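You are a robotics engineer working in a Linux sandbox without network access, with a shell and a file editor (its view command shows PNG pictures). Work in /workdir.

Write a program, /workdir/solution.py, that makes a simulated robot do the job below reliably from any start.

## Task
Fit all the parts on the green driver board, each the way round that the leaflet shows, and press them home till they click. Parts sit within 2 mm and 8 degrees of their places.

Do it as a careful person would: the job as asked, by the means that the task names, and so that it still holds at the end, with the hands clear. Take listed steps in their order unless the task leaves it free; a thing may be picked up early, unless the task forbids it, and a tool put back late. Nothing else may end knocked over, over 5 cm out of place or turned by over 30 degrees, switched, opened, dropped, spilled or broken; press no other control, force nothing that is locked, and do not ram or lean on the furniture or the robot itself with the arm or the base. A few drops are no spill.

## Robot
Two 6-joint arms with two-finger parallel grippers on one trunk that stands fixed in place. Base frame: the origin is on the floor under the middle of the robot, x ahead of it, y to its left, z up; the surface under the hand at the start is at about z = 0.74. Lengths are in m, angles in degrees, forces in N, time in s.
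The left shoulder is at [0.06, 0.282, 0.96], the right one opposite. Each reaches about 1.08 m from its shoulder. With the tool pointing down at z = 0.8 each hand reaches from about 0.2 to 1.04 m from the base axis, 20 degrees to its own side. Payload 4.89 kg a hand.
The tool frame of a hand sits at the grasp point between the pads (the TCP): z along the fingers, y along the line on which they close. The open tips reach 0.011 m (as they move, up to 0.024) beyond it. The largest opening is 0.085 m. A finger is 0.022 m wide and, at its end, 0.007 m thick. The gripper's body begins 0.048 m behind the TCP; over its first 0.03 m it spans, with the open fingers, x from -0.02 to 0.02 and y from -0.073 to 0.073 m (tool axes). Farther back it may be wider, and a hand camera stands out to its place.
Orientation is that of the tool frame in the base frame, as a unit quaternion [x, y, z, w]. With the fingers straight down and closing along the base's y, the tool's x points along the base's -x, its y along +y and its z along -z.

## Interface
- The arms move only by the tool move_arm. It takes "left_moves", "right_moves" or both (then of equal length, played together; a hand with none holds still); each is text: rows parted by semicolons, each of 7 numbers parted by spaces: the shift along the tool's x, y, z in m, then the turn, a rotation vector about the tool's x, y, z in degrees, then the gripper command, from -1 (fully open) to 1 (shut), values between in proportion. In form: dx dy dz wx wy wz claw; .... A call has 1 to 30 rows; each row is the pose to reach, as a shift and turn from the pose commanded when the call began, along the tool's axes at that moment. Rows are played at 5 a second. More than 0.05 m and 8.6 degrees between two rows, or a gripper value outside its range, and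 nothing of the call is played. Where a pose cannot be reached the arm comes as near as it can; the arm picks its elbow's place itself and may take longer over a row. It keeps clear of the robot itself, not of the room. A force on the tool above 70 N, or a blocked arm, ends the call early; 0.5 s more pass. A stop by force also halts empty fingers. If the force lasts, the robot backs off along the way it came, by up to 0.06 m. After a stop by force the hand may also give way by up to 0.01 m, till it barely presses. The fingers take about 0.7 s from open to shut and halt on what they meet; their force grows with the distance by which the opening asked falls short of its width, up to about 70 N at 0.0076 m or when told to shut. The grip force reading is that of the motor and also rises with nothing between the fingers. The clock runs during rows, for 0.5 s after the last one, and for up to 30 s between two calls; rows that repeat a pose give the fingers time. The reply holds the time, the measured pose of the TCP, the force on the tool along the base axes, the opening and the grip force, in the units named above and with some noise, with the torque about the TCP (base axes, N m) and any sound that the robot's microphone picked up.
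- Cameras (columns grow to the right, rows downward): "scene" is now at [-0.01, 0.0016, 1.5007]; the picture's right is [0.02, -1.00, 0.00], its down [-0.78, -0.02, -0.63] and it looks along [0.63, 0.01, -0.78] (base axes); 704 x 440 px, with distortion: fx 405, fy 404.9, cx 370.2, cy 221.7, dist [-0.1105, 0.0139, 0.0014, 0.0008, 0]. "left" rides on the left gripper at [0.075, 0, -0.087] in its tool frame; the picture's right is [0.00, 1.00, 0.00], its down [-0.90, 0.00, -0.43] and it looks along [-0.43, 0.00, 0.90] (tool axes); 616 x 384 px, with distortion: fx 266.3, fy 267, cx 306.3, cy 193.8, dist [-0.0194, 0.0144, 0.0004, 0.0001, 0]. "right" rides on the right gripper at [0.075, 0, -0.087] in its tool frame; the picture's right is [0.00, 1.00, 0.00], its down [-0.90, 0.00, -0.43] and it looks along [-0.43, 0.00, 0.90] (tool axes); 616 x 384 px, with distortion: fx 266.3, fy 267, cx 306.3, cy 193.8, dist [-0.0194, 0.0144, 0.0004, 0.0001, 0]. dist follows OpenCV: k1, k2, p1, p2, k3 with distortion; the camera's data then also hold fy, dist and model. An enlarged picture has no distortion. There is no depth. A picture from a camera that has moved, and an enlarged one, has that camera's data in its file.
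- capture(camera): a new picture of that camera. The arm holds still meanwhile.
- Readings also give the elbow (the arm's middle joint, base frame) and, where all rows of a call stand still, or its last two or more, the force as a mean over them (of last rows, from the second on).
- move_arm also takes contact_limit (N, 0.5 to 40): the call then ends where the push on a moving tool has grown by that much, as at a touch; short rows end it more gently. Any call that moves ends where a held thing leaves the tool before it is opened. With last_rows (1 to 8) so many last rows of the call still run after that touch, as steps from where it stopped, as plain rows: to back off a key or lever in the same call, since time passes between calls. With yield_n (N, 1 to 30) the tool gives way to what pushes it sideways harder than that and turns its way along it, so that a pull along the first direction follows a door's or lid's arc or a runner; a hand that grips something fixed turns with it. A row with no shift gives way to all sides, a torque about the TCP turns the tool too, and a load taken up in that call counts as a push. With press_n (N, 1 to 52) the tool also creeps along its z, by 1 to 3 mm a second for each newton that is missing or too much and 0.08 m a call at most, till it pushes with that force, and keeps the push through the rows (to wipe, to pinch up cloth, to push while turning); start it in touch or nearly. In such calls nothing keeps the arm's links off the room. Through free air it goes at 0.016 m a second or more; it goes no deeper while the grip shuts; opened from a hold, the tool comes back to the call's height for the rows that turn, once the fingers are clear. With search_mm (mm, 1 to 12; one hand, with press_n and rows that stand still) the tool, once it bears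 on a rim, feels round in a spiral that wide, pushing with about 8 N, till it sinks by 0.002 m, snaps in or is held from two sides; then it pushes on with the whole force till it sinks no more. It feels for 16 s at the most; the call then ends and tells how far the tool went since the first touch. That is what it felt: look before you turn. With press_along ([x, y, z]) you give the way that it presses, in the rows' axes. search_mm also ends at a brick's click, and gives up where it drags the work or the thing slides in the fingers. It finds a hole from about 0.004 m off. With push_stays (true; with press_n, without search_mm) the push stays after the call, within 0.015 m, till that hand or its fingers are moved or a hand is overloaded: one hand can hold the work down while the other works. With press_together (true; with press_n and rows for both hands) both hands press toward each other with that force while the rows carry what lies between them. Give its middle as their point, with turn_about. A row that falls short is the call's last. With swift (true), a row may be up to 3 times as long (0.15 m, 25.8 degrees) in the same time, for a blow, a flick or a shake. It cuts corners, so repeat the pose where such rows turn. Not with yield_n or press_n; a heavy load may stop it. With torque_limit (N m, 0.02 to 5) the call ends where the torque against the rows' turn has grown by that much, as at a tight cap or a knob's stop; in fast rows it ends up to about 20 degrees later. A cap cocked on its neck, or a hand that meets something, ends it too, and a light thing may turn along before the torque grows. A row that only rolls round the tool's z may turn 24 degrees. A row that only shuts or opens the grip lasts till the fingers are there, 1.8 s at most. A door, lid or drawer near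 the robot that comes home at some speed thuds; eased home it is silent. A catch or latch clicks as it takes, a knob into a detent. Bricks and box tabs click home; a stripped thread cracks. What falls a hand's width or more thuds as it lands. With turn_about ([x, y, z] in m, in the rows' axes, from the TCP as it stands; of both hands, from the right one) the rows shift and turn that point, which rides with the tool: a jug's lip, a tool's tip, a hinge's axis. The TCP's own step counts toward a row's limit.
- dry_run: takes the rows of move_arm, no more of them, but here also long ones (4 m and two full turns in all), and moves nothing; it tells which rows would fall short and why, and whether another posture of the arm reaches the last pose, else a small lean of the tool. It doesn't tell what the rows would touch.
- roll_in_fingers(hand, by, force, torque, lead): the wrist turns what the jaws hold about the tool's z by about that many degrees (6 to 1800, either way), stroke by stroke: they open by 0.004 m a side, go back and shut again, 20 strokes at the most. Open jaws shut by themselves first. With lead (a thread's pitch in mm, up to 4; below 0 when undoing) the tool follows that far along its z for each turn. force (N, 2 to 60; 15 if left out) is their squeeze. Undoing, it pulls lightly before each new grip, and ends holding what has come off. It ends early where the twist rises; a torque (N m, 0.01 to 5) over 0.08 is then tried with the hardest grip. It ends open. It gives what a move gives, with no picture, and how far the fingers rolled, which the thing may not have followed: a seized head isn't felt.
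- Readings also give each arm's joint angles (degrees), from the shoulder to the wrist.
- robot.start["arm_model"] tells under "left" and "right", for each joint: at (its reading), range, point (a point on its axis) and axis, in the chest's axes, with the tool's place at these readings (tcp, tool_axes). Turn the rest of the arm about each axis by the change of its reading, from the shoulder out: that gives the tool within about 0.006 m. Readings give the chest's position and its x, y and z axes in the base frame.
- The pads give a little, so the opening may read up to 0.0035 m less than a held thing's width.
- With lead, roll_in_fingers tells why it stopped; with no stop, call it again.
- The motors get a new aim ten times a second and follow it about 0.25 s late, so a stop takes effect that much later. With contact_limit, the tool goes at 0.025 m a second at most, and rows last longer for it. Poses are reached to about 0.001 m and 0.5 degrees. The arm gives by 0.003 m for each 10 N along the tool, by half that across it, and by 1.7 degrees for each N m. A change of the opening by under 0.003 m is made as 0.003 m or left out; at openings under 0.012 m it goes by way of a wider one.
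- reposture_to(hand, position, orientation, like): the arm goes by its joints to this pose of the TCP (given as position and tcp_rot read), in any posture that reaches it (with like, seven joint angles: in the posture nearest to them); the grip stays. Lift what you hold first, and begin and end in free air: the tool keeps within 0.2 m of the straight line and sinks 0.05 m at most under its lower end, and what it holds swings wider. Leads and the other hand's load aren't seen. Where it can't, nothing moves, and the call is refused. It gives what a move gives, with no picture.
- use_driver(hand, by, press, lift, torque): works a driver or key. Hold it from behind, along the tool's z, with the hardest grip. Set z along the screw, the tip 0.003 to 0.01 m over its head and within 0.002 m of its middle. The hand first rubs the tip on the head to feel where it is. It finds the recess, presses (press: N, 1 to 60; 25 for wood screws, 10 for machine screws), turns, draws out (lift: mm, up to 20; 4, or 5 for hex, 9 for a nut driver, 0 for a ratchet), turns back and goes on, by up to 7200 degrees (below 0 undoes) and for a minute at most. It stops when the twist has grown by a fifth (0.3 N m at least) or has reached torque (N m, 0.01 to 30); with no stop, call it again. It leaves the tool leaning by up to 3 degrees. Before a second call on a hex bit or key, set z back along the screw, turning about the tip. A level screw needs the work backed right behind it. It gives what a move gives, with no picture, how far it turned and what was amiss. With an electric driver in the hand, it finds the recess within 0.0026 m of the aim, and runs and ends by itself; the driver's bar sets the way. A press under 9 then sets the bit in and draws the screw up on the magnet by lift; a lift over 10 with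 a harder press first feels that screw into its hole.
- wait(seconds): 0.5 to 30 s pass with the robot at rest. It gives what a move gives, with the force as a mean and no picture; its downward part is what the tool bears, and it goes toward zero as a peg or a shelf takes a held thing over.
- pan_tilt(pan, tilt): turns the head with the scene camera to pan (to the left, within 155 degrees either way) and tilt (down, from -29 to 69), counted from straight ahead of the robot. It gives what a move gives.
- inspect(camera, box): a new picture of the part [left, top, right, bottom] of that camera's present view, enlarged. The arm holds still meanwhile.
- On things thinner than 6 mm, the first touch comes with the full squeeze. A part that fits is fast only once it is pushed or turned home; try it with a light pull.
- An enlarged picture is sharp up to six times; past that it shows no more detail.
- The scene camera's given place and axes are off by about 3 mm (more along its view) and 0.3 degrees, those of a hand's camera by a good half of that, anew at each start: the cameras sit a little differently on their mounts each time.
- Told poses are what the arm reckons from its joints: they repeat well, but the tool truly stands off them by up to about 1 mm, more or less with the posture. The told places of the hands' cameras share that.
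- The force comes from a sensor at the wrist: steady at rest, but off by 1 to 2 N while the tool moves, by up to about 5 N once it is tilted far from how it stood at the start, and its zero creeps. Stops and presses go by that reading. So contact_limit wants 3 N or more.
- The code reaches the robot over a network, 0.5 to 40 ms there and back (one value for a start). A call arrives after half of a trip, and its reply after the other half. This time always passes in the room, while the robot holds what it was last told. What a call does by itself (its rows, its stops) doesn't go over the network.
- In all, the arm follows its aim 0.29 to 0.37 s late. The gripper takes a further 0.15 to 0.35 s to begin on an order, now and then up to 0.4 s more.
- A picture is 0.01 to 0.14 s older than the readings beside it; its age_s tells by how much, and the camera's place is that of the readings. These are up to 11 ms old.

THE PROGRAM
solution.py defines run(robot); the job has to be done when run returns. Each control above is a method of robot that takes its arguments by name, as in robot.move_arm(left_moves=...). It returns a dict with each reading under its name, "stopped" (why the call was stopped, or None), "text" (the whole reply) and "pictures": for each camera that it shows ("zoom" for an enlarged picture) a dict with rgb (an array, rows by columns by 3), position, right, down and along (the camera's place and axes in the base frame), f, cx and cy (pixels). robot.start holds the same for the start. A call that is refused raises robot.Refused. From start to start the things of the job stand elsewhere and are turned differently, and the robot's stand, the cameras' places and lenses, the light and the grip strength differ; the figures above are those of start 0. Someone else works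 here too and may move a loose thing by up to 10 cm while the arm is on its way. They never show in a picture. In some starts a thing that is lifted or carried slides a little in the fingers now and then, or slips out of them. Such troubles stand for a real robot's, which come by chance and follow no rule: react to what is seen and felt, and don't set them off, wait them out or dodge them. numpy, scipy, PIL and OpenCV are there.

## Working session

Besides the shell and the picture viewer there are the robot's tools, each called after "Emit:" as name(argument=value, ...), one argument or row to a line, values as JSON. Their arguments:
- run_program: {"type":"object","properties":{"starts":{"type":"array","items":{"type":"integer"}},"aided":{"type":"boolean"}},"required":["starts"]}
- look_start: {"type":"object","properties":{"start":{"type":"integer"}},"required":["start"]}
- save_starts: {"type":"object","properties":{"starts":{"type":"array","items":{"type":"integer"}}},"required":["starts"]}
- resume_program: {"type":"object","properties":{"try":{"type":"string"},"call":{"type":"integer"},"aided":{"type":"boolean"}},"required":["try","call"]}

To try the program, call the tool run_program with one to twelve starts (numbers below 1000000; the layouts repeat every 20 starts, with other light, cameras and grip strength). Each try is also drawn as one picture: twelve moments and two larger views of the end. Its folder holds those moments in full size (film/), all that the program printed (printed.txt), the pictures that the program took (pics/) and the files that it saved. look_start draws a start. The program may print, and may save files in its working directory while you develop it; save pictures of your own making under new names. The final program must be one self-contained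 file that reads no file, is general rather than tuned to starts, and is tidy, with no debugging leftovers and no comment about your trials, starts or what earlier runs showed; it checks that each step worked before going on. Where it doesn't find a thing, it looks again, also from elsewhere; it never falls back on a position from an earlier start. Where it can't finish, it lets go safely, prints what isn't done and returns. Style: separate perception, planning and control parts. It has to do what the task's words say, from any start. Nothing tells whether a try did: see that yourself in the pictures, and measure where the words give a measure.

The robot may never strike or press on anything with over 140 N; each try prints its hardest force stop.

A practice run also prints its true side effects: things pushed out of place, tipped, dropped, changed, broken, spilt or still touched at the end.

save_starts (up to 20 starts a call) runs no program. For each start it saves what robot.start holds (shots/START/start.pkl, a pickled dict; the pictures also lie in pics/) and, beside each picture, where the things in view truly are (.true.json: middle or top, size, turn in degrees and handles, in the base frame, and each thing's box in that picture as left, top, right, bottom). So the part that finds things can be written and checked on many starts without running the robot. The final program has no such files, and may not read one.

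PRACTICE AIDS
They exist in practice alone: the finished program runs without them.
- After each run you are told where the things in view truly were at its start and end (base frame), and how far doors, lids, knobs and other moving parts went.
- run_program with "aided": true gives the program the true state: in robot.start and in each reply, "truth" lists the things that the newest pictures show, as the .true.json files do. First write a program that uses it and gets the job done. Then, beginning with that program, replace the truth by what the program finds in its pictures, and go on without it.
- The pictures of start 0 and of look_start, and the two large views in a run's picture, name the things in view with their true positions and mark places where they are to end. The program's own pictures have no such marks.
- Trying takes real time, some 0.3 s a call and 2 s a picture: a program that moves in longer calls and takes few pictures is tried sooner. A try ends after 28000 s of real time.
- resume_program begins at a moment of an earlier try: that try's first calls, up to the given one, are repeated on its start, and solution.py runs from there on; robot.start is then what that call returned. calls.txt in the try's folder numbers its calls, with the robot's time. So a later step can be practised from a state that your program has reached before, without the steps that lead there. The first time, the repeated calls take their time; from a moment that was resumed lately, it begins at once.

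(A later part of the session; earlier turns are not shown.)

```bash
cd /workdir; cat src/d_vision.py
```

```text
# ======================================================================================
# Perception: fitting known shapes to pictures
# ======================================================================================

HUES = {BLUE: (196, 240), RED: (-18, 11), GREEN: (105, 162), ORANGE: (14, 35), YELLOW: (38, 64)}


def colour_maps(rgb):
    """For each colour, how well each pixel matches it (0 to 1)."""
    hue, _, value = cv2.split(cv2.cvtColor(rgb, cv2.COLOR_RGB2HSV))
    saturation = (value - rgb.min(2)) / (value + 8)
    maps = np.zeros((8,) + value.shape, np.float32)
    for colour, (low, high) in HUES.items():
        off = np.abs((hue - (low + high) / 2 + 180) % 360 - 180) - (high - low) / 2
        least = 0.33 if colour in (ORANGE, YELLOW) else 0.22
        maps[colour] = ramp(off, 9, 0) * ramp(saturation, least, least + 0.14)
    plain = 1 - maps.max(0)
    maps[DARK] = plain * ramp(value / np.percentile(value, 65), 0.7, 0.45)
    maps[PALE] = plain - maps[DARK]
    maps[LACQUER] = maps[GREEN]
    return maps


def round_kernel(diameter):
    return cv2.getStructuringElement(cv2.MORPH_ELLIPSE, (int(diameter / 2) * 2 + 1,) * 2)


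class Layer:
    """A picture at one resolution, with its pinhole camera.

    Covers are convex sets of points that hide what is behind them; the backdrop is a shape
    that is known to be in the room, with its pose.
    """

    def __init__(self, rgb, camera, f, centre, covers=(), backdrop=None):
        self.rgb, self.camera, self.f, self.centre = rgb, camera, f, np.asarray(centre, float)
        self.covers, self.backdrop = covers, backdrop
        self.size = np.array(rgb.shape[1::-1])
        self._reduced = {1: self}

    @cached_property
    def maps(self):
        maps = colour_maps(self.rgb)
        lacquer = self.expected[LACQUER] & (maps[GREEN] > 0.5)
        if lacquer.any():  # The board is a bluer green than the plugs.
            hue = cv2.cvtColor(self.rgb, cv2.COLOR_RGB2HSV)[..., 0]
            usual = np.clip(np.median(hue[lacquer]), 146, 160)
            maps[GREEN] *= 1 - self.expected[LACQUER] * ramp(hue, usual - 12, usual - 6)
        return maps

    @cached_property
    def expected(self):
        """For each colour, the pixels where the backdrop shows it anyway."""
        masks = np.zeros((8, *self.size[::-1]), bool)
        if self.backdrop:
            shape, pose = self.backdrop
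            canvas, _ = draw(shape, pose, self)
            kernel = round_kernel(3.5 / self.grain(self.on_level(self.size / 2, pose[2, 3])))
            for colour in set(shape.colours) - {PALE}:
                masks[colour] = cv2.dilate(np.uint8((canvas >= 0) & (shape.colours[canvas] == colour)), kernel)
        return masks

    @cached_property
    def seen(self):
        """The pixels that the hand and what it holds leave free."""
        return ~self.mask(self.covers, 1.5 * self.f / 110 + 1)

    def mask(self, outlines, border):
        """The pixels within a border of any of these convex sets of points."""
        mask = np.zeros(self.size[::-1], np.uint8)
        for points in outlines:
            hull = cv2.convexHull(np.round(self.project(points)).astype(np.int32))
            cv2.fillConvexPoly(mask, hull, 1)
            cv2.polylines(mask, [hull], True, 1, max(1, round(2 * border)))
        return mask > 0

    def reduced(self, factor):
        if factor not in self._reduced:
            width, height = self.size // factor
            rgb = cv2.resize(self.rgb[:height * factor, :width * factor], (width, height), interpolation=cv2.INTER_AREA)
            self._reduced[factor] = Layer(rgb, self.camera, self.f / factor, (self.centre + 0.5) / factor - 0.5,
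                                          self.covers, self.backdrop)
        return self._reduced[factor]

    def corrected(self, fix):
        """The same picture, with its camera moved in its own axes."""
        layer = Layer(self.rgb, self.camera @ fix, self.f, self.centre, self.covers)
        layer.maps, layer.seen = self.maps, self.seen
        return layer

    def at_grain(self, grain, point):
        """The layer whose pixels are about grain mm wide at a point."""
        return self.reduced(max(1, round(grain / self.grain(point))))

    def grain(self, point):
        return np.linalg.norm(point - self.camera[:3, 3]) / self.f

    def project(self, points):
        local = apply(inverse(self.camera), points)
        return local[..., :2] / np.maximum(local[..., 2:], 1) * self.f + self.centre

    def ray(self, pixel):
        return unit(self.camera[:3, :3] @ np.append((pixel - self.centre) / self.f, 1))

    def on_level(self, pixel, height):
        ray = self.ray(pixel)
        return self.camera[:3, 3] + ray * (height - self.camera[2, 3]) / ray[2]

    def shows(self, pixels, border=0):
        return np.all((pixels >= border) & (pixels <= self.size - 1 - border), axis=-1)


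def draw(shape, pose, layer, size=None, corner=(0, 0)):
    """Picture of which solid shows where (-1 for none), and each solid's outline as point numbers."""
    pixels = (layer.project(apply(pose, shape.points)) - corner).astype(np.float32)
    eye = apply(inverse(pose), layer.camera[:3, 3])
    behind = (eye[shape.split_axis] > shape.split_at) == shape.split_below
    width, height = layer.size if size is None else size
    canvas = np.full((height, width), -1, np.int16)
    fixed = np.round(pixels * 16).astype(np.int32)
    low, high = (bound.reduceat(pixels, shape.starts[:-1]) for bound in (np.minimum, np.maximum))
    shown = np.all((high >= 0) & (low < (width, height)), axis=1)
    overlap = np.all((low[:, None] < high[None]) & (low[None] < high[:, None]), axis=2)
    behind &= overlap & shown
    np.fill_diagonal(behind, False)
    outlines = {}
    scale = 1 / layer.grain(apply(pose, shape.middle))
    while shown.any():
        covered = behind[shown].sum(0)
        for index in np.flatnonzero(shown & (covered == covered[shown].min())):
            first, last = shape.starts[index:index + 2]
            outline = first + cv2.convexHull(pixels[first:last], returnPoints=False)[:, 0]
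            cv2.fillConvexPoly(canvas, fixed[outline], int(index), shift=4)
            border = round(2 * shape.roundings[index] * scale - 1)
            if border > 1:
                cv2.polylines(canvas, [fixed[outline]], True, int(index), border, shift=4)
            outlines[index] = outline
            shown[index] = False
    return canvas, outlines


def sample(image, pixels):
    pixels = pixels.astype(np.float32)
    return cv2.remap(image, pixels[..., 0], pixels[..., 1], cv2.INTER_LINEAR, borderMode=cv2.BORDER_REPLICATE)


@dataclass
class Edges:
    """Points on a shape's visible outlines, and how far along its normal the picture shows each."""
    points: np.ndarray
    normals: np.ndarray
    offsets: np.ndarray
    strengths: np.ndarray
    solids: np.ndarray


def outline_points(shape, pose, layer, fine):
    """Visible outline points: places, pixels, outward normals, their solids and the colours outside."""
    canvas, outlines = draw(shape, pose, layer)
    sides = [(a, b, index) for index, outline in outlines.items() if fine or not shape.slender[index]
             for a, b in zip(outline, np.roll(outline, -1))]
    if not sides:
        return None
    first, second, solids = np.array(sides).T
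    corners = apply(pose, shape.points)
    corner_pixels = layer.project(corners)
    along = corner_pixels[second] - corner_pixels[first]
    lengths = np.linalg.norm(along, axis=1)
    counts = np.round(lengths / np.where(shape.slender[solids], 20, 5 if fine else 2.5) + 0.2).astype(int)
    side = np.repeat(np.arange(len(counts)), counts)
    share = ((np.arange(len(side)) - np.repeat(np.cumsum(counts) - counts, counts) + 0.5) / counts[side])[:, None]
    points = corners[first[side]] * (1 - share) + corners[second[side]] * share
    normals = along[side][:, ::-1] * (1, -1) / lengths[side, None]
    solids = solids[side]
    depths = apply(inverse(layer.camera), points)[:, 2]
    pixels = layer.project(points) + normals * (shape.roundings[solids] * layer.f / depths)[:, None]
    inner, outer = (tuple(np.clip(np.round(pixels + step * normals), 0, layer.size - 1).astype(int).T[::-1])
                    for step in (-1.5, 2))
    inside, outside = canvas[inner], canvas[outer]
    beyond = np.where(outside < 0, -1, shape.colours[outside])
    keep = layer.shows(pixels, 3) & layer.seen[outer] & (inside == solids) & (beyond != shape.colours[solids])
    return (points[keep], pixels[keep], normals[keep], solids[keep], beyond[keep]) if keep.any() else None


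def find_edges(shape, pose, layer, reach, fine):
    """Look along each outline normal, up to reach pixels, for the edge that the shape predicts there."""
    found = outline_points(shape, pose, layer, fine)
    if found is None:
        return None
    points, pixels, normals, solids, beyond = found
    width = 2
    steps = np.arange(-reach - width, reach + width) + 0.5
    lines = pixels[:, None] + steps[None, :, None] * normals[:, None]

    def two_sides(profile):
        sums = np.cumsum(np.insert(profile, 0, 0, axis=1), axis=1) / width
        means = sums[:, width:] - sums[:, :-width]
        return means[:, :-width], means[:, width:]

    inner, outer = two_sides(sample(layer.rgb, lines))
    contrast = np.linalg.norm(inner - outer, axis=2) / ((inner + outer).mean(2) + 20)
    own, other = np.zeros((2,) + lines.shape[:2], np.float32)
    for colour in np.unique(np.append(shape.colours[solids], beyond[beyond >= 0])):
        profile = sample(layer.maps[colour], lines)
        own[shape.colours[solids] == colour] = profile[shape.colours[solids] == colour]
        other[beyond == colour] = profile[beyond == colour]
    (own_in, own_out), (other_in, other_out) = two_sides(own), two_sides(other)
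    fitting = 0.15 + 0.35 * own_in + 0.5 * np.clip(own_in - own_out + other_out - other_in, -1, 1)
    response = np.tanh(2 * contrast) * np.maximum(fitting, 0)
    places = np.arange(-reach, reach + 1)
    best = np.clip((response * np.exp(-0.7 * (places / reach) ** 2)).argmax(1), 1, 2 * reach - 1)
    rows = np.arange(len(best))
    before, peak, after = (contrast[rows, best + i] for i in (-1, 0, 1))
    fraction = np.clip(0.5 * (after - before) / np.maximum(2 * peak - before - after, 1e-6), -1, 1)
    return Edges(points, normals, places[best] + fraction, response[rows, best], solids)


def edge_slopes(edges, layer, pivot):
    """How each edge's offset (mm) answers to a shift and to a turn (radians) of the shape about a pivot."""
    local = apply(inverse(layer.camera), edges.points)
    lean = -(edges.normals * local[:, :2]).sum(1) / local[:, 2]
    slopes = np.column_stack([edges.normals, lean]) @ layer.camera[:3, :3].T
    return np.hstack([slopes, np.cross(edges.points - pivot, slopes)]), edges.offsets * local[:, 2] / layer.f


WIDE_FIT = ((0.7, 7, 4), (0.35, 5, 3), (0.12, 5, 3))
NEAR_FIT = ((0.35, 7, 3), (0.12, 5, 3))


def stiffness_of(slack, axes=np.eye(4)):
    """How a pose resists a step, given how far it may be off along and about some axes."""
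    give = np.kron(np.eye(2), axes[:3, :3]) / (np.array(slack) * ([1] * 3 + [np.pi / 180] * 3))
    return give @ give.T


def robust_step(rows, stiffness, moved, grain, reach):
    """The step that takes up the edges' offsets, with little heed to those that disagree."""
    slopes, offsets, weights = (np.concatenate(column) for column in zip(*rows))
    step = np.zeros(len(moved))
    for spread in grain * np.array([reach, reach / 2, 2, 1.5]):
        trust = weights / (1 + ((offsets - slopes @ step) / spread) ** 2) / (6 * grain) ** 2
        step = np.linalg.solve(slopes.T @ (slopes * trust[:, None]) + stiffness,
                               slopes.T @ (offsets * trust) - stiffness @ moved)
    return step


def motion(step, pivot=(0, 0, 0)):
    return shift(step[:3]) @ about(pivot, turn(step[3:], np.degrees(np.linalg.norm(step[3:]))))


def fit_pose(shape, pose, views, stages=WIDE_FIT, slack=(20, 20, 20, 40, 40, 40), axes=np.eye(4), pivot=None):
    """Move a pose till the shape's outlines lie on the pictures' edges.

    Stages are (pixel size in mm, reach in pixels, rounds).
    """
    local_pivot = shape.middle if pivot is None else apply(inverse(pose), pivot)
    stiffness, moved = stiffness_of(slack, axes), np.zeros(6)
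    for grain, reach, rounds in stages:
        for _ in range(rounds):
            centre, rows = apply(pose, local_pivot), []
            for view in views:
                layer = view.at_grain(grain, apply(pose, shape.middle))
                edges = find_edges(shape, pose, layer, reach, fine=grain < 0.3)
                if edges is not None:
                    rows.append((*edge_slopes(edges, layer, centre), edges.strengths))
            if not rows:
                return pose
            step = robust_step(rows, stiffness, moved, grain, reach)
            moved += step
            pose = motion(step, centre) @ pose
    return pose


def fit_camera(bodies, fix, stages):
    """Fit bodies, each (shape, pose, views, slack), along with the camera's true pose in its told one."""
    poses = [pose for _, pose, _, _ in bodies]
    stiffness = block_diag(*[stiffness_of(slack) for *_, slack in bodies], stiffness_of((3, 3, 4, 0.25, 0.25, 0.25)))
    moved = np.zeros(len(stiffness))
    for grain, reach, rounds in stages:
        for _ in range(rounds):
            rows = []
            for index, (shape, _, views, _) in enumerate(bodies):
                centre = apply(poses[index], shape.middle)
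                for view in views:
                    layer = view.at_grain(grain, centre).corrected(fix)
                    edges = find_edges(shape, poses[index], layer, reach, fine=False)
                    if edges is not None:
                        slopes = np.zeros((len(edges.points), len(bodies) + 1, 6))
                        slopes[:, index], offsets = edge_slopes(edges, layer, centre)
                        slopes[:, -1] = -edge_slopes(edges, layer, layer.camera[:3, 3])[0] @ np.kron(
                            np.eye(2), layer.camera[:3, :3])
                        rows.append((slopes.reshape(len(slopes), -1), offsets, edges.strengths))
            step = robust_step(rows, stiffness, moved, grain, reach)
            moved += step
            *steps, camera_step = step.reshape(-1, 6)
            poses = [motion(part, apply(pose, body[0].middle)) @ pose for part, pose, body in zip(steps, poses, bodies)]
            fix = fix @ motion(camera_step)
    return fix, poses


def colour_gain(layer, colour):
    """What a pixel adds to a fit if the shape puts this colour there."""
    if colour == PALE:
        return (1.1 * layer.maps[PALE] - 1) * layer.seen
    return (2 * layer.maps[colour] - 1) * (0.6 if colour == DARK else 1) * (layer.seen & ~layer.expected[colour])


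def rate_pose(shape, pose, views):
    """How well the pictures bear a pose out: (evidence to rank poses by, quality from 0 to 1)."""
    centre = apply(pose, shape.middle)
    evidence, quality = 0.0, []
    for view in views:
        layer = view.at_grain(0.2, centre)
        grain = layer.grain(centre)
        canvas, _ = draw(shape, pose, layer)
        edges = find_edges(shape, pose, layer, 4, fine=True)
        if edges is None:
            return -np.inf, 0.0
        colours = np.where((canvas < 0) | ~layer.seen, -1, shape.colours[canvas])
        support = np.exp(-(edges.offsets * grain / max(0.3, 1.3 * grain)) ** 2) * ramp(edges.strengths, 0.03, 0.15)
        evidence += grain ** 2 * sum(colour_gain(layer, c)[colours == c].sum() for c in np.unique(shape.colours))
        evidence += 5 * grain * (support - 0.4).sum()
        match = sum(layer.maps[c][colours == c].sum() for c in np.unique(shape.colours)) / (colours >= 0).sum()
        quality.append(support.mean() * ramp(match, 0.2, 0.6))
    return evidence / len(views), float(np.mean(quality))


def meeting_point(origins, rays):
    """The point nearest to some rays, and its distance from them."""
    flats = [np.eye(3) - np.outer(ray, ray) for ray in rays]
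    point = np.linalg.solve(sum(flats), sum(flat @ origin for flat, origin in zip(flats, origins)))
    return point, max(np.linalg.norm(flat @ (point - origin)) for flat, origin in zip(flats, origins))


def match_attitudes(shape, attitudes, views, guess, reach, grain=0.65):
    """Slide the shape's picture, in each attitude, to where it fits best: [(score, pose)], best first."""
    colours = np.unique(shape.colours)
    windows = []
    for view in views:
        layer = view.at_grain(grain, guess)
        half, play = (int(np.ceil(length / layer.grain(guess))) for length in (shape.radius + 1, reach))
        pixel = layer.project(guess)
        corner = np.round(pixel).astype(int) - half
        move = np.float32([[1, 0, play - corner[0]], [0, 1, play - corner[1]]])
        gains = cv2.warpAffine(np.dstack([colour_gain(layer, c) for c in colours]), move, (2 * (half + play) + 1,) * 2)
        windows.append((layer, pixel, corner, half, play, gains))
    matches = []
    for attitude in attitudes:
        pose = shift(guess) @ attitude @ shift(-shape.middle)
        score, rays = 0.0, []
        for layer, pixel, corner, half, play, gains in windows:
            canvas, _ = draw(shape, pose, layer, (2 * half + 1,) * 2, corner)
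            stencil = (np.where(canvas < 0, -1, shape.colours[canvas])[..., None] == colours).astype(np.float32)
            _, best, _, place = cv2.minMaxLoc(cv2.matchTemplate(gains, stencil, cv2.TM_CCORR))
            score += best * layer.grain(guess) ** 2 / len(views)
            rays.append(layer.ray(pixel + np.array(place) - play))
        if len(views) > 1:
            middle, miss = meeting_point([view.camera[:3, 3] for view in views], rays)
        else:
            middle, miss = views[0].on_level(views[0].project(views[0].camera[:3, 3] + 100 * rays[0]), guess[2]), 0
        matches.append((score - 8 * miss, shift(middle - guess) @ pose))
    return sorted(matches, key=lambda match: -match[0])
```

```bash
cd /workdir; cat src/e_scene.py
```

```text
# ======================================================================================
# Perception: the camera, the board and the parts
# ======================================================================================

GOOD_FIT = 0.3


@dataclass(eq=False)
class Thing:
    """A loose thing.  Its kind and pose are known once it has been looked at closely."""
    colour: int
    outline: np.ndarray
    kind: Kind = None
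    pose: np.ndarray = None

    @classmethod
    def part(cls, kind, pose):
        return cls(kind.colour, apply(pose, kind.shape.points), kind, pose)

    @property
    def middle(self):
        if self.kind:
            return apply(self.pose, self.kind.shape.middle)
        return (self.outline.min(0) + self.outline.max(0)) / 2

    @property
    def length(self):
        return np.linalg.norm(self.outline[:, None, :2] - self.outline[None, :, :2], axis=2).max()

    def distance(self, other):
        return np.linalg.norm((self.middle - other.middle)[:2])


def edge_support(shape, pose, views, tolerance):
    """The share of a shape's outline that has an edge within about that many mm."""
    shares = []
    for view in views:
        centre = apply(pose, shape.middle)
        layer = view.at_grain(0.2, centre)
        edges = find_edges(shape, pose, layer, 4, fine=True)
        if edges is not None:
            misses = edges.offsets * layer.grain(centre) / tolerance
            shares.append(np.exp(-misses ** 2) * ramp(edges.strengths, 0.03, 0.15))
    return float(np.hstack(shares).mean()) if shares else 0.0


def find_camera_fix(views, tool):
    """From pictures of the open fingers: (how well they fit, the camera's true pose in its told one)."""
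    pads, camera = Shape(pad_solids(85.1)), views[0].camera
    fits = []
    for start in itertools.product((-1.5, 1.5), (-1.5, 1.5), (-3, 0, 3)):
        pose = fit_pose(pads, tool @ shift(start), views, ((0.7, 6, 3), (0.35, 5, 2), (0.12, 5, 3)),
                        (3, 3, 3, 0.1, 0.1, 0.1), pivot=camera[:3, 3])
        fits.append((edge_support(pads, pose, views, 0.25), pose))
    support, pose = max(fits, key=lambda fit: fit[0])
    return support, inverse(camera) @ tool @ inverse(pose) @ camera


def calibrate(fix, tool, finger_views, board, board_views):
    """From a first fix and pictures of the board from all round: (camera's fix, fingers' offset, board's pose)."""
    bodies = [(Shape(pad_solids(85.1)), tool, finger_views, (1.5, 1.5, 0.4, 0.02, 0.02, 0.02)),
              (board_shape([]), board, board_views, (10, 10, 0.03, 0.02, 0.02, 3))]
    fix, (fingers, board) = fit_camera(bodies, fix, ((0.8, 7, 4), (0.4, 5, 3), (0.25, 4, 4)))
    return fix, shift((inverse(tool) @ fingers)[:2, 3], 0), board


def white_balance(view, board):
    """Gains that give the mat its usual colour in this picture."""
    points = apply(board, [(x, y, MAT_TOP) for x in range(-300, 300, 6) for y in range(-150, 150, 6)
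                           if abs(x) > 135 or abs(y) > 95])
    pixels = view.project(points)
    pixels = pixels[view.shows(pixels)]
    if len(pixels) < 50:
        return np.ones(3, np.float32)
    grey = np.median(sample(view.rgb, pixels[None])[0], axis=0) + 1e-3
    return np.float32(grey[1] * np.array([0.94, 1, 1.02]) / grey)


def find_board(views):
    """The board's pose from wide pictures, or None."""
    shape = board_shape([])
    guesses = []
    for view in views:
        green = cv2.morphologyEx(np.uint8((view.maps[GREEN] > 0.5) & view.seen), cv2.MORPH_CLOSE, np.ones((5, 5)))
        count, _, stats, centres = cv2.connectedComponentsWithStats(cv2.erode(green, np.ones((7, 7))))
        guesses += [(stats[i, cv2.CC_STAT_AREA], view, centres[i]) for i in range(1, count)]
    attitudes = [turn(Z, heading) for heading in range(0, 360, 6)]
    for _, view, pixel in sorted(guesses, key=lambda guess: -guess[0])[:3]:
        guess = view.on_level(pixel, TABLE_HEIGHT + shape.middle[2])
        fits = []
        for _, pose in match_attitudes(shape, attitudes, [view], guess, 70, grain=2.5)[:4]:
            pose = fit_pose(shape, pose, views, ((2.5, 6, 5), (1.2, 5, 5)), (20, 20, 2, 0.1, 0.1, 10))
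            fits.append((*rate_pose(shape, pose, [view]), pose))
        _, quality, pose = max(fits, key=lambda fit: fit[0])
        if quality > 0.42:
            return pose
    return None


def refine_board(board, fitted, view):
    """The board's pose as a closer picture shows it, and the quality of the fit."""
    shape = board_shape(fitted)
    centre = view.on_level(view.size / 2, board[2, 3] + SOCKET_TOP)
    pose = fit_pose(shape, board, [view], ((0.7, 6, 3), (0.35, 5, 2), (0.2, 4, 3)), (5, 5, 0.03, 0.02, 0.02, 1),
                    pivot=centre)
    return pose, edge_support(shape, pose, [view], 0.4)


def floor_at(board, points):
    """Height of the mat or the table under some points."""
    on_mat = np.all(np.abs(apply(inverse(board), points)[..., :2]) < MAT.bounds[1, :2] - 1.5, axis=-1)
    return board[2, 3] + MAT_TOP * on_mat


def filled(mask, largest):
    """A mask with its holes up to that area filled."""
    _, labels, stats, _ = cv2.connectedComponentsWithStats(1 - mask, connectivity=4)
    return mask | np.uint8(stats[labels, cv2.CC_STAT_AREA] < largest)


def blobs_of(mask):
    """Each connected region of a mask, with the pixels of its hull."""
    count, labels = cv2.connectedComponents(mask)
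    regions = [labels == label for label in range(1, count)]
    return [(region, cv2.convexHull(cv2.findNonZero(np.uint8(region)))[:, 0]) for region in regions]


# Where loose parts may lie: on and round the mat, and on the table before it.
GROUNDS = (block(PALE, -3, -95, 674, 530, 0, 0), block(PALE, 0, -290, 900, 230, 0, 0))


def find_things(views, board):
    """Blobs of the parts' colours on the table and the mat."""
    found = []
    for view in views:
        grain = view.grain(view.on_level(view.size / 2, board[2, 3]))
        fixed = [apply(board, solid.corners) for solid in [BOARD_SOLIDS[0], BASE_PLATE] + STANDS]
        allowed = view.seen & ~view.mask([np.vstack(fixed[:2])], 2 / grain)
        allowed &= view.mask([apply(board, ground.corners) for ground in GROUNDS], 0)
        value = view.rgb.max(2)
        surround = cv2.medianBlur(np.uint8(np.clip(value, 0, 255)), int(32 / grain) * 2 + 1)
        vivid = (view.maps[BLUE:YELLOW + 1].max(0) > 0.5) & (np.ptp(view.rgb, axis=2) > 0.13 * surround) & allowed
        dark = (value < 0.68 * surround) & allowed & ~view.mask(fixed[2:], 3 / grain)
        mask = cv2.morphologyEx(np.uint8(vivid | dark), cv2.MORPH_CLOSE, round_kernel(4 / grain))
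        mask = cv2.morphologyEx(filled(mask, 300 / grain ** 2), cv2.MORPH_OPEN, round_kernel(4 / grain))
        for inside, pixels in blobs_of(mask):
            areas = {colour: (inside & vivid & (view.maps[colour] > 0.5)).sum() * grain ** 2 for colour in HUES}
            colour = max(areas, key=lambda c: areas[c] * (8 if c == RED else 1))
            if areas[colour] < (6 if colour == RED else 40):
                colour = DARK
            level = 9 + floor_at(board, view.on_level(pixels.mean(0), board[2, 3] + 12))
            thing = Thing(colour, np.array([view.on_level(pixel, level) for pixel in pixels]))
            cut = not (view.shows(pixels, 2).all() and view.seen[cv2.dilate(np.uint8(inside), None) > 0].all())
            area = cv2.contourArea(pixels) * grain ** 2
            deep = (inside & (value < 0.55 * surround)).sum() * grain ** 2
            if thing.length < 90 and area > 50 and (colour != DARK or (area > 85 and deep > 20 and thing.length < 40)):
                found.append((cut, view.ray(pixels.mean(0))[2], thing))
    things = []
    for cut, _, thing in sorted(found, key=lambda entry: entry[:2]):
        if all(thing.distance(other) > (24 if cut else 15) for other in things):
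            things.append(thing)
    return things


def find_strays(view, board, colour):
    """Patches of a colour on and next to the board where it has none of its own, the largest first."""
    level = board[2, 3] + SOCKET_TOP
    grain = view.grain(view.on_level(view.size / 2, level))
    mask = (view.maps[colour] > 0.5) & ~view.expected[colour] & view.seen
    mask &= view.mask([apply(board, solid.corners) for solid in (BOARD_SOLIDS[0], BASE_PLATE)], 12 / grain)
    mask = cv2.morphologyEx(np.uint8(mask), cv2.MORPH_OPEN, round_kernel((1 if colour == RED else 2) / grain))
    patches = [((inside & (mask > 0)).sum() * grain ** 2, pixels)
               for inside, pixels in blobs_of(cv2.morphologyEx(mask, cv2.MORPH_CLOSE, round_kernel(9 / grain)))]
    things = [Thing(colour, np.array([view.on_level(pixel, level) for pixel in pixels]))
              for area, pixels in sorted(patches, key=lambda patch: -patch[0]) if area > (8 if colour == RED else 35)]
    return [thing for thing in things if thing.length < 60]


def attitudes_of(kind, leaning):
    """Ways in which a part may lie, flat or else leaning on something, each at several headings."""
    if leaning:
        ups = [unit(up) for up in itertools.product((-1, 0, 1), repeat=3) if np.abs(up).sum() == 2]
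    else:
        ups = [Z, -Z, *kind.sides, *[up for up in (X, -X, Y, -Y) if all(up @ side < 0.9 for side in kind.sides)]]
    attitudes = []
    for index, up in enumerate(ups):
        if all(angle_between(apply(same, up), other) > 20 for same in kind.symmetries for other in ups[:index]):
            span = 360 / kind.ways_round if abs(up[2]) == 1 else 360
            attitudes += [turn(Z, heading) @ align(up, Z) for heading in np.arange(0, span, 15)]
    return attitudes


def variants_of(kind, pose):
    """A pose turned over in the ways that leave a part looking much the same."""
    turns = ((Z, 180), (X, 180), (Y, 180), (Z, 90), (Z, -90))
    return [pose @ about(kind.shape.middle, turn(axis, angle)) for axis, angle in turns]


def recognise(kinds, views, guess):
    """Which of the kinds lies near a point, and how: (kind, pose, quality)."""
    fits = []

    def add_fit(kind, pose):
        pose = fit_pose(kind.shape, pose, views)
        fits.append((*rate_pose(kind.shape, pose, views), kind, pose))

    def best_fit():
        return max(fits, key=lambda fit: fit[0])[1:]

    for leaning in (False, True):
        for kind in kinds:
            tried = []
            for _, pose in match_attitudes(kind.shape, attitudes_of(kind, leaning), views, guess, 14):
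                if len(tried) < 4 and all(np.linalg.norm(turn_between(pose, other)) > 20 for other in tried):
                    tried.append(pose)
                    add_fit(kind, pose)
        _, kind, best = best_fit()
        for pose in [best] + variants_of(kind, best):
            add_fit(kind, pose)
        if best_fit()[0] > 0.55:
            break
    quality, kind, pose = best_fit()
    if kind is KNOB and abs(pose[2, 2]) < 0.985:  # Any diameter of a knob will do for x: take the level one.
        across = pose[:3, :3].T @ np.cross(Z, pose[:3, 2])
        pose = pose @ turn(Z, np.degrees(np.arctan2(across[1], across[0])))
    return kind, pose, quality


def settled(kind, pose, board):
    """A pose brought down or up onto the mat or the table if it is near them, and plumb if it is nearly so."""
    middle = apply(pose, kind.shape.middle)
    plumb = about(middle, align(pose[:3, 2], Z)) @ pose if angle_between(pose[:3, 2], Z) < 3 else pose
    points = kind.shape.undersides(plumb)
    room = (points[:, 2] - floor_at(board, points)).min()
    return shift(-room * Z) @ plumb if -4 < room < 2 else pose


def confirm(kind, pose, view):
    """A lying part's pose as one more picture shows it, or None if it is not there."""
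    seen = fit_pose(kind.shape, pose, [view], ((0.5, 6, 3), *NEAR_FIT), (3, 3, 0.05, 0.2, 0.2, 4))
    moved = np.linalg.norm(apply(seen, kind.shape.middle) - apply(pose, kind.shape.middle))
    return seen if moved < 4.5 and rate_pose(kind.shape, seen, [view])[1] > GOOD_FIT else None


def find_in_hand(kind, held, tool, view):
    """A held part's pose in the tool's frame and the quality of the fit.

    The pads fix three of its freedoms; that it has slid in the other three is believed only if it fits better.
    """
    def fit(start, slack, doubt):
        pose = fit_pose(kind.shape, tool @ start, [view], WIDE_FIT, slack, tool)
        quality = rate_pose(kind.shape, pose, [view])[1]
        return quality - doubt, inverse(tool) @ pose, quality

    free = (2, 0.05, 1, 0.1, 6, 0.2)
    fits = [fit(held, (2, 0.05, 0.05, 0.1, 0.2, 0.2), 0), fit(held, free, 0.05)]
    if max(quality for *_, quality in fits) < 0.4:
        middle = apply(held, kind.shape.middle)
        fits += [fit(shift(x, 0, z) @ about(middle, turn(Y, angle)) @ held, free, 0.1)
                 for x, z in ((-3, 0), (3, 0), (0, 3)) for angle in (-15, 0, 15)]
    return max(fits, key=lambda fit: fit[0])[1:]
```

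```bash
cd /workdir; cat src/f_planning.py
```

```text
# ======================================================================================
# Planning
# ======================================================================================

class Chain:
    """An arm's geometry: a turret, two links in an upright plane and an offset wrist."""

    def __init__(self, start, side):
        model = start["arm_model"][side]
        points = np.array(model["point"]) * 1000 + np.array(start["chest position"]) * 1000
        axes = np.array(model["axis"])
        tcp = np.array(model["tcp"]) * 1000 + np.array(start["chest position"]) * 1000

        def across(a, b):
            return np.linalg.norm(np.cross(points[b] - points[a], axes[1]))

        self.base = points[0]
        self.outward = np.sign(self.base[1])
        self.upper_arm, self.forearm = across(1, 3), across(3, 4)
        self.offset = (points[6] - points[0]) @ axes[1]
        self.tool_length = (points[5] - tcp) @ -np.array(model["tool_axes"][2])
        self.wrist_link = abs((points[6] - points[5]) @ axes[5])
        self.roll_limit = model["range"][6][1] - 6

    def wrist(self, places, directions):
        """For tools at places, pointing in directions: the wrist, the plane's normal and the wrist link's way."""
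        wrist = places - self.tool_length * directions
        flat = wrist[..., :2] - self.base[:2]
        distance = np.maximum(np.linalg.norm(flat, axis=-1), abs(self.offset) + 1)
        heading = np.arctan2(flat[..., 1], flat[..., 0]) - np.arcsin(self.offset / distance)
        normal = np.stack([-np.sin(heading), np.cos(heading), 0 * heading], axis=-1)
        link = np.cross(directions, normal)
        return wrist, normal, link / np.linalg.norm(link, axis=-1, keepdims=True)

    def roll(self, poses):
        _, _, link = self.wrist(poses[..., :3, 3], poses[..., :3, 2])
        return np.degrees(np.arctan2((poses[..., :3, 1] * link).sum(-1), -(poses[..., :3, 0] * link).sum(-1)))

    def tool(self, place, direction, roll):
        _, _, link = self.wrist(place, direction)
        return frame(-link, np.cross(link, direction), direction, place) @ turn(Z, roll)

    def survey(self, poses):
        """For each tool pose: how much reach is left (negative if out of bounds), and the wrist's joints."""
        wrist, normal, link = self.wrist(poses[:, :3, 3], poses[:, :3, 2])
        joint = wrist - self.wrist_link * link
        forearm_end = joint - self.offset * normal
        stretch = np.linalg.norm(forearm_end - self.base, axis=1)
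        spare = np.minimum(self.upper_arm + self.forearm - 8 - stretch, stretch - 230)
        allowed = (np.abs(self.roll(poses)) < self.roll_limit) & (np.abs((poses[:, :3, 2] * normal).sum(1)) < 0.93)
        allowed &= (np.minimum(wrist[:, 1] * self.outward, poses[:, 1, 3] * self.outward) > -280) & (wrist[:, 0] > 260)
        return np.where(allowed, spare, -1), np.stack([wrist, joint, forearm_end], axis=1)


def surface_points(solid, spacing):
    low, high = solid.bounds
    grid = np.array(np.meshgrid(*[np.linspace(a, b, int(np.ceil((b - a) / spacing)) + 1) for a, b in zip(low, high)]))
    grid = grid.reshape(3, -1).T
    return grid[(np.isclose(grid, low) | np.isclose(grid, high)).any(1)]


TIGHT, SNUG, ROOMY, WIDE, ARM = range(5)
SIDE_MARGINS = (1.2, 3.5, 6, 12, 62)
TOP_MARGINS = np.array([0.4, 0.4, 2, 3, 62])


@cache
def hand_points(gap):
    """Points on the hand, and for each the margin that it needs."""
    pads, plates, links = np.array(finger_solids(gap)).reshape(3, 2)
    groups = ((pads, 3, TIGHT), (plates, 5, SNUG), (links, 8, ROOMY), (HAND_SOLIDS, 16, WIDE))
    points = [(surface_points(solid, spacing), margin) for solids, spacing, margin in groups for solid in solids]
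    return np.vstack([p for p, _ in points]), np.hstack([np.full(len(p), margin) for p, margin in points])


class Terrain:
    """Height maps of all that stands on the table, each widened by a margin."""
    CORNER, SIZE = np.array([0, -900]), np.array([1400, 1800])

    def __init__(self, board, fitted, things):
        outlines = [apply(board, solid.corners) for solid in board_shape(fitted, [BASE_PLATE, MAT, *STANDS, *KEEP_OUT]).solids]
        for thing in things:
            if thing.kind:
                outlines += [apply(thing.pose, solid.corners) for solid in thing.kind.solids]
            else:
                outlines.append(np.vstack([thing.outline + (x, y, 15) for x in (-3, 3) for y in (-3, 3)]))
        self.table = board[2, 3]
        self.maps = np.full((len(SIDE_MARGINS), *self.SIZE), self.table, np.float32)
        for points in sorted(outlines, key=lambda points: points[:, 2].max()):
            hull = cv2.convexHull(np.round((points[:, :2] - self.CORNER)[:, ::-1] * 8).astype(np.int32))
            for heights, margin in zip(self.maps, SIDE_MARGINS):
                cv2.fillConvexPoly(heights, hull, points[:, 2].max(), shift=3)
                cv2.polylines(heights, [hull], True, points[:, 2].max(), round(2 * margin - 0.5), shift=3)

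    def height(self, points, margins):
        cells = np.clip(np.rint(points[..., :2] - self.CORNER).astype(np.int32), 0, self.SIZE - 1)
        return self.maps[margins, cells[..., 0], cells[..., 1]]

    def room(self, points, margins):
        """For each set of points, the least height that any has to spare."""
        return (points[..., 2] - self.height(points, margins) - TOP_MARGINS[margins]).min(-1)


def placed(poses, points):
    """The points as each of the poses puts them."""
    return points @ poses[:, :3, :3].transpose(0, 2, 1) + poses[:, None, :3, 3]


def pose_costs(chain, terrain, poses, gap):
    """What speaks against each tool pose; infinite where it is out of reach or touches something."""
    spare, joints = chain.survey(poses)
    costs = np.where((spare > 0) & (terrain.room(joints, ARM) > 0), ramp(spare, 40, 0), np.inf)
    live = np.flatnonzero(costs < np.inf)
    points, margins = hand_points(round(gap))
    for first in range(0, len(live), 200):
        chosen = live[first:first + 200]
        world = placed(poses[chosen], points)
        fingers, body = margins <= SNUG, margins > SNUG
        room = terrain.room(world[:, body], margins[body])
        touches = (terrain.room(world[:, fingers], margins[fingers]) < 0) | (room < 0)
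        cramped = terrain.room(world[:, fingers], margins[fingers] + 1) < -1.7
        costs[chosen] += np.where(touches, np.inf, 0.6 * cramped + 0.6 * ramp(room, 15, 0))
    return costs


FINGER_PLAY = 6   # how much wider than a part the fingers open for it
PROUD = 2         # the fingers need room at a seat only till the part is this near home
LEAST_BITE = 3    # the pads ride over a face that they overlap by less


def overlap(a, b, axes):
    """For each set of points in a, how far it has to move along any of the axes to be clear of the points b."""
    a, b = a @ axes.T, b @ axes.T
    return np.minimum(a.max(1) - b.min(0), b.max(0) - a.min(1)).min(1)


@dataclass
class Grips:
    """Tool poses, in a part's frame, that close on it at one width, with their costs."""
    width: float
    poses: np.ndarray
    costs: np.ndarray
    exact: bool = True  # the pads meet flat faces, so that the part keeps its pose in them


@cache
def grips_of(kind):
    """All grips on a kind's holds."""
    grips = []
    pad = np.array([(x, 0, z) for x in (-11, 11) for z in (-38, 0)])
    offsets = np.array([(x, 0, z) for x in range(-10, 11, 2) for z in np.append(np.arange(0.5, 7, 0.5), range(7, 17))])
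    for hold in kind.holds:
        height = hold.top - hold.bottom
        face = np.array([(x * hold.half_length, 0, z * height / 2) for x in np.linspace(-1, 1, 9) for z in np.linspace(-1, 1, 7)])
        area = 2 * hold.half_length * height
        tip = tip_reach(hold.width)
        centre = shift(*hold.middle, hold.bottom + height / 2) @ turn(Z, hold.heading) @ frame(Y, X, -Z)
        poses, costs = [], []
        for lean in range(-175, 181, 5):
            swing = turn(Y, lean)
            points = apply(inverse(swing), 0.87 * face) - offsets[:, None]
            touching = np.hypot(np.maximum(np.abs(points[..., 0]) - 7, 0), np.maximum(points[..., 2] + 4, 0)) < 4
            cover = touching.mean(1) * area / min(area, 120)
            lever = np.linalg.norm(touching @ face, axis=1) / np.maximum(touching.sum(1), 1)
            bite = overlap(apply(swing, pad + offsets[:, None]), face, np.array([X, Z, swing[:3, 0], swing[:3, 2]]))
            tools = centre @ swing @ np.array([shift(offset - tip * Z) for offset in offsets])
            keep = (cover > 0.25) & (bite > LEAST_BITE) & (placed(tools, pad + tip * Z)[..., 2].min(1) > hold.lowest)
            cost = 3 * ramp(cover, 1, 0) ** 2 + 2 * ramp(bite, 6, 2) ** 2 + 0.09 * lever
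            cost += 0.03 * np.abs(offsets[:, 0]) + 0.02 * offsets[:, 2] + (hold.cost or 0.3 * (hold is not kind.holds[0]))
            poses += [tools[keep], tools[keep] @ turn(Z, 180)]
            costs += [cost[keep]] * 2
        grips.append(Grips(hold.width, np.vstack(poses), np.hstack(costs)))
    return grips


def pinches_of(kind, pose):
    """Grips from above that close on a lying part at any heading.  They only serve to move it into the open."""
    points = apply(pose, kind.shape.points)
    low, high = points[:, 2].min(), points[:, 2].max()
    pinches = []
    for heading in range(0, 180, 15):
        level = shift(apply(pose, kind.shape.middle)[:2], 0) @ turn(Z, heading)
        span = apply(inverse(level), points)[:, 1]
        width = np.ptp(span) + 1
        tools, costs = [], []
        for height, along, lean in itertools.product(np.arange(low + 0.6, high - LEAST_BITE), (-5, 0, 5), (-25, 0, 25)):
            lowest = level @ shift(along, span.min() + width / 2, height) @ turn(Y, 180 + lean)
            tools += [lowest @ shift(7 * np.sign(lean), 0, -tip_reach(width) - 4 * np.sin(np.radians(abs(lean))))
                      @ turn(Z, flip) for flip in (0, 180)]
            costs += [2 * ramp(high - height, 7, 2) ** 2 + ramp(height, low, high) + abs(along) / 10 + width / 20] * 2
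        if tools:
            pinches.append(Grips(width, inverse(pose) @ np.array(tools), np.array(costs), exact=False))
    return pinches


@cache
def tip_points(gap):
    """A few points on the fingertips, for a first sifting of grips."""
    tip = tip_reach(gap)
    return np.array([(x, side * (gap / 2 + y), tip - z) for side in (-1, 1) for y in (0, 6.6)
                     for x, z in ((-11, 0), (-4, 0), (4, 0), (11, 0), (-11, 7), (11, 7), (-11, 14), (11, 14))])


def lean_of(tools):
    return np.degrees(np.arccos(np.clip(-tools[..., 2, 2], -1, 1)))


def tips_clear(terrain, tools, width):
    """Which tool poses are not too flat and have room for the fingertips, open or shut."""
    clear = lean_of(tools) < 66
    for gap in (round(width), round(width) + FINGER_PLAY):
        clear[clear] = terrain.room(placed(tools[clear], tip_points(gap)), TIGHT) > 0
    return clear


@dataclass
class Move:
    """Take a part with one arm and bring it to a target pose."""
    side: str
    width: float
    exact: bool
    grip: np.ndarray
    target: np.ndarray
    cost: float
    seats: bool = False


def best_move(chains, terrain, pose, all_grips, goals, shunned, max_lean=66):
    """The cheapest way to bring a part to one of the goals, or None.  Grips like the shunned moves' cost more.

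    Each goal is (cost, target poses); its targets differ only in ways that leave the fingertips
    the same room, so the first of them stands for all in sifting the grips.
    """
    best = None
    for grips in all_grips:
        gap = grips.width + FINGER_PLAY
        takeable = tips_clear(terrain, pose @ grips.poses, grips.width)
        poses, grip_costs = grips.poses[takeable], grips.costs[takeable].copy()
        for move in shunned:
            grip_costs += 0.5 * (move.width == grips.width) + (np.abs(poses - move.grip)[:, :3, :3].max((1, 2)) < 0.2)
        for goal_cost, targets in (goal for goal in goals if len(goal[1])):
            tools = targets[0] @ poses
            chosen = np.flatnonzero(tips_clear(terrain, tools, grips.width) & (lean_of(tools) <= max_lean))
            costs = goal_cost + grip_costs[chosen] + sum((lean_of(end @ poses[chosen]) / 70) ** 2 for end in (pose, targets[0]))
            _, ways = np.unique(np.round(poses[chosen, :3, :3].reshape(-1, 9), 2), axis=0, return_inverse=True)
            few = [i for way in np.unique(ways) for i in sorted(np.flatnonzero(ways == way), key=costs.__getitem__)[:4]]
            chosen, costs = poses[chosen[few]], costs[few]
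            for side, chain in chains.items():
                totals = costs + pose_costs(chain, terrain, pose @ chosen, gap)
                totals += 0.4 * ramp(-chain.outward * pose[1, 3], -100, 300)
                for i in np.argsort(totals)[:16]:
                    if totals[i] >= (best.cost if best else np.inf):
                        break
                    tools = targets @ chosen[i]
                    effort = np.linalg.norm(targets[:, :2, 3] - pose[:2, 3], axis=1) / 1000
                    effort += np.abs(chain.roll(tools) - chain.roll(pose @ chosen[i])) / 1000
                    ends = totals[i] + effort + pose_costs(chain, terrain, tools, gap)
                    if ends.min() < (best.cost if best else np.inf):
                        best = Move(side, grips.width, grips.exact, chosen[i], targets[ends.argmin()], ends.min())
    return best


def free_places(board, terrain, rows=(-215, -265), height=0):
    """Places with nothing near them; unless told otherwise, on the bare table before the mat."""
    places = apply(board, [(x, y, height) for y in rows for x in range(-280, 281, 70)])
    places = places[places[:, 0] > 370]
    ring = np.array([(r * np.cos(a), r * np.sin(a), 0) for r in (0, 20, 38) for a in np.arange(12) * np.pi / 6])
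    return places[terrain.height(places[:, None] + ring, WIDE).max(1) < terrain.table + height + 1]


def rests(kind, up, places, headings=range(0, 360, 30)):
    """Poses in which a part rests on each of the places with one of its directions up."""
    attitudes = [turn(Z, heading) @ align(up, Z) for heading in headings]
    lowest = kind.shape.undersides(attitudes[0])[:, 2].min()
    return np.reshape([shift(place[:2] - apply(attitude, kind.shape.middle)[:2], place[2] - lowest) @ attitude
                       for place in places for attitude in attitudes], (-1, 4, 4))


def side_ups(kind):
    """The directions that can be up while a part lies on a side."""
    ups = [apply(same, unit(side)) for side in kind.sides for same in kind.symmetries[:1 if kind is KNOB else None]]
    return np.unique(np.round(ups, 3), axis=0)


def at_rest(kind, pose):
    """The pose in which a part that is let go comes to stand, or to lie on its back or a side."""
    up = min([Z, unit(kind.back), *side_ups(kind)], key=lambda up: angle_between(up, pose[2, :3]))
    flat = about(apply(pose, kind.shape.middle), align(pose[:3, :3] @ up, Z)) @ pose
    return shift(0, 0, kind.shape.undersides(pose)[:, 2].min() - kind.shape.undersides(flat)[:, 2].min()) @ flat


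def overhanging_rests(kind, up, side, board, terrain):
    """Poses in which a part lies on the mat with one of its sides out over the front edge."""
    half = abs((kind.shape.high - kind.shape.middle) @ side)
    places = free_places(board, terrain, [MAT.bounds[0, 1] + max(half - 9, 0.35 * half, 3.5)], MAT_TOP)
    (x, y, _), (to_x, to_y) = apply(align(up, Z), side), -board[:2, 1]
    return rests(kind, up, places, [np.degrees(np.arctan2(to_y, to_x) - np.arctan2(y, x))])


def plan_move(chains, terrain, board, kind, pose, seat, shunned):
    """The next move that brings a part nearer to its seat, or None.

    A part goes straight to its seat if it can.  Else it is stood up on the table, or laid on a side from
    which it can be stood up; a part on its back may go to the mat's edge first, for a deeper grip.
    Failing all that, it is moved into the open.
    """
    places, up, grips = free_places(board, terrain), pose[2, :3], grips_of(kind)
    ways_round = kind.symmetries[::3 if kind is KNOB else 1]
    seated = [(0, (board @ shift(PROUD * Z) @ seat.pose @ same)[None]) for same in ways_round]
    standing = [(min(abs(lean) / 12, 1), rests(kind, apply(turn(Y, lean), Z), places)) for lean in kind.spare_lean]
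    lying = [(fall / 30, rests(kind, apply(turn(np.cross(Z, side), fall), side), places))
             for side in side_ups(kind) for fall in kind.spare_fall]

    def via(start, all_grips, goals, shun, goes_on):
        """The cheapest move to a goal from which the part can go on."""
        for _ in range(12):
            move = best_move(chains, terrain, start, all_grips, goals, shun)
            if move is None or goes_on(at_rest(kind, move.target)):
                return move
            goals = [(cost, poses[np.abs(poses - move.target)[:, :3, :3].max((1, 2)) > 0.1]) for cost, poses in goals]
        return None

    def advance(start, shun=()):
        move = best_move(chains, terrain, start, grips, seated, shun, 2 if kind.spare_lean else 55)
        return replace(move, seats=True) if move else best_move(chains, terrain, start, grips, standing, shun)

    def onward(start, shun=()):
        return advance(start, shun) or via(start, grips, lying, shun, advance)

    def cost_from(start):
        move = onward(start)
        return move.cost if move else np.inf

    move = onward(pose, shunned)
    if up[2] < -0.8 and (move is None or move.cost > 4):
        overhanging = [(0, overhanging_rests(kind, up, side, board, terrain)) for side in (X, -X, Y, -Y)]
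        to_beat = cost_from(pose) - 0.4
        move = via(pose, grips, overhanging, shunned, lambda start: cost_from(start) < to_beat) or move
    if move is None:
        any_grips, in_the_open = grips + pinches_of(kind, pose), [(0, rests(kind, up, places))]
        move = via(pose, any_grips, in_the_open, shunned, onward)
        move = move or best_move(chains, terrain, pose, any_grips, in_the_open, shunned)
    return move


def plan_put_down(chains, terrain, board, kind, move, tool, held):
    """A move that puts a held part on the table as it is, or None."""
    pose = tool @ held
    grips = [Grips(move.width, inverse(held)[None], np.zeros(1), exact=False)]
    goals = [(0, rests(kind, pose[2, :3], free_places(board, terrain)))]
    return best_move({move.side: chains[move.side]}, terrain, pose, grips, goals, ())


def plan_press(chains, terrain, board, seat, side):
    """An arm, that side's if it can, and the pose of its shut fingertips on a part that is home; or None."""
    crown = board @ seat.pose @ shift(seat.kind.crown)
    tools = np.array([crown @ turn(Z, heading) @ frame(-X, Y, -Z) @ shift(0, 0, -tip_reach(0)) for heading in range(0, 360, 90)])
    options = [(cost + abs(chain.roll(tool)) / 500 + 2 * (name != side), name, tool) for name, chain in chains.items()
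               for cost, tool in zip(pose_costs(chain, terrain, shift(0.7 * Z) @ tools, 0), tools)]
    cost, side, tool = min(options, key=lambda option: option[0])
    return (side, tool) if cost < np.inf else None


def sits_in(board, seat, pose):
    """Whether a part is in the mouth of its socket, so that a push from above should take it home."""
    offset = inverse(board @ seat.pose) @ pose
    askew = min(np.linalg.norm(turn_between(same, offset)) for same in seat.kind.symmetries)
    return np.linalg.norm(offset[:2, 3]) < 2.5 and offset[2, 3] < seat.kind.entry + 1.5 and askew < 12


def way_out(tool):
    """The steepest direction in which the pads slide along what they are round."""
    return unit(Z - tool[2, 1] * tool[:3, 1])


PART_HEIGHT = 29  # a part that has been put down unseen stands no higher over the table
VIEWING_GAP = 50


def straight(start, end, step=45, swing=8):
    """Poses along the straight way between two poses."""
    count = max(np.linalg.norm(end[:3, 3] - start[:3, 3]) / step, np.linalg.norm(turn_between(start, end)) / swing)
    count = max(1, int(np.ceil(count)))
    return [blend(start, end, (i + 1) / count) for i in range(count)]


def route(chain, terrain, start, end, gap, load=None):
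    """Poses that lead from one tool pose to another, as low as the terrain allows."""
    shares = np.linspace(0, 1, 61)[:, None]
    places = start[:3, 3] + shares * (end[:3, 3] - start[:3, 3])
    directions = start[:3, 2] + shares * (end[:3, 2] - start[:3, 2])
    rolls = chain.roll(start) + shares[:, 0] * (chain.roll(end) - chain.roll(start))
    poses = np.array([chain.tool(place, unit(way), roll) for place, way, roll in zip(places, directions, rolls)])
    points, _ = hand_points(round(gap))
    points = points[::3] if load is None else np.vstack([points[::3], load])
    world = placed(poses, points)
    room = np.min([terrain.room(world, WIDE), terrain.room(chain.survey(poses)[1], ARM),
                   world[..., 2].min(1) - terrain.table - PART_HEIGHT], axis=0)
    needed = poses[:, 2, 3] + 6 - room
    poses[:, 2, 3] = np.maximum(poses[:, 2, 3], needed.max())
    rows = straight(start, poses[0]) if poses[0, 2, 3] > start[2, 3] + 1 else []
    rows += rows[-1:]
    last = poses[0]
    for pose, following in zip(poses[1:], poses[2:]):
        if np.linalg.norm(following[:3, 3] - last[:3, 3]) > 46 or np.linalg.norm(turn_between(last, following)) > 8.3:
            rows += straight(last, pose, 48, 8.4)
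            last = pose
    rows += straight(last, poses[-1], 48, 8.4)
    if poses[-1, 2, 3] > end[2, 3] + 1:
        rows += [poses[-1]] + straight(poses[-1], end)
    return rows + [end]


def viewpoints(chains, mounts, terrain, point):
    """An arm and two tool poses, a quarter turn apart, from which its camera has a clear view of a point."""
    options = []
    for side, chain in chains.items():
        for height in (75, 110, 160):
            tools = np.array([shift(point + height * Z) @ turn(Z, heading) @ frame(-X, Y, -Z) @ shift(10, 0, 0)
                              for heading in range(0, 360, 15)])
            cameras = (tools @ mounts[side])[:, :3, 3]
            sight = point + 4 * Z + (cameras - point)[:, None] * np.linspace(0.1, 0.9, 20)[:, None]
            costs = pose_costs(chain, terrain, tools, VIEWING_GAP) + 2 * (terrain.room(sight, ROOMY) < 0)
            rolls = chain.roll(tools)
            costs += np.abs(rolls) / 400 + height / 100 + 0.4 * ramp(-chain.outward * point[1], -100, 300)
            options += [(costs[i] + costs[i - 6], side, tools[i], tools[i - 6]) for i in range(24)
                        if abs(rolls[i] - rolls[i - 6]) < 180]
    cost, side, *tools = min(options, key=lambda option: option[0])
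    return (side, tools) if cost < np.inf else None
```

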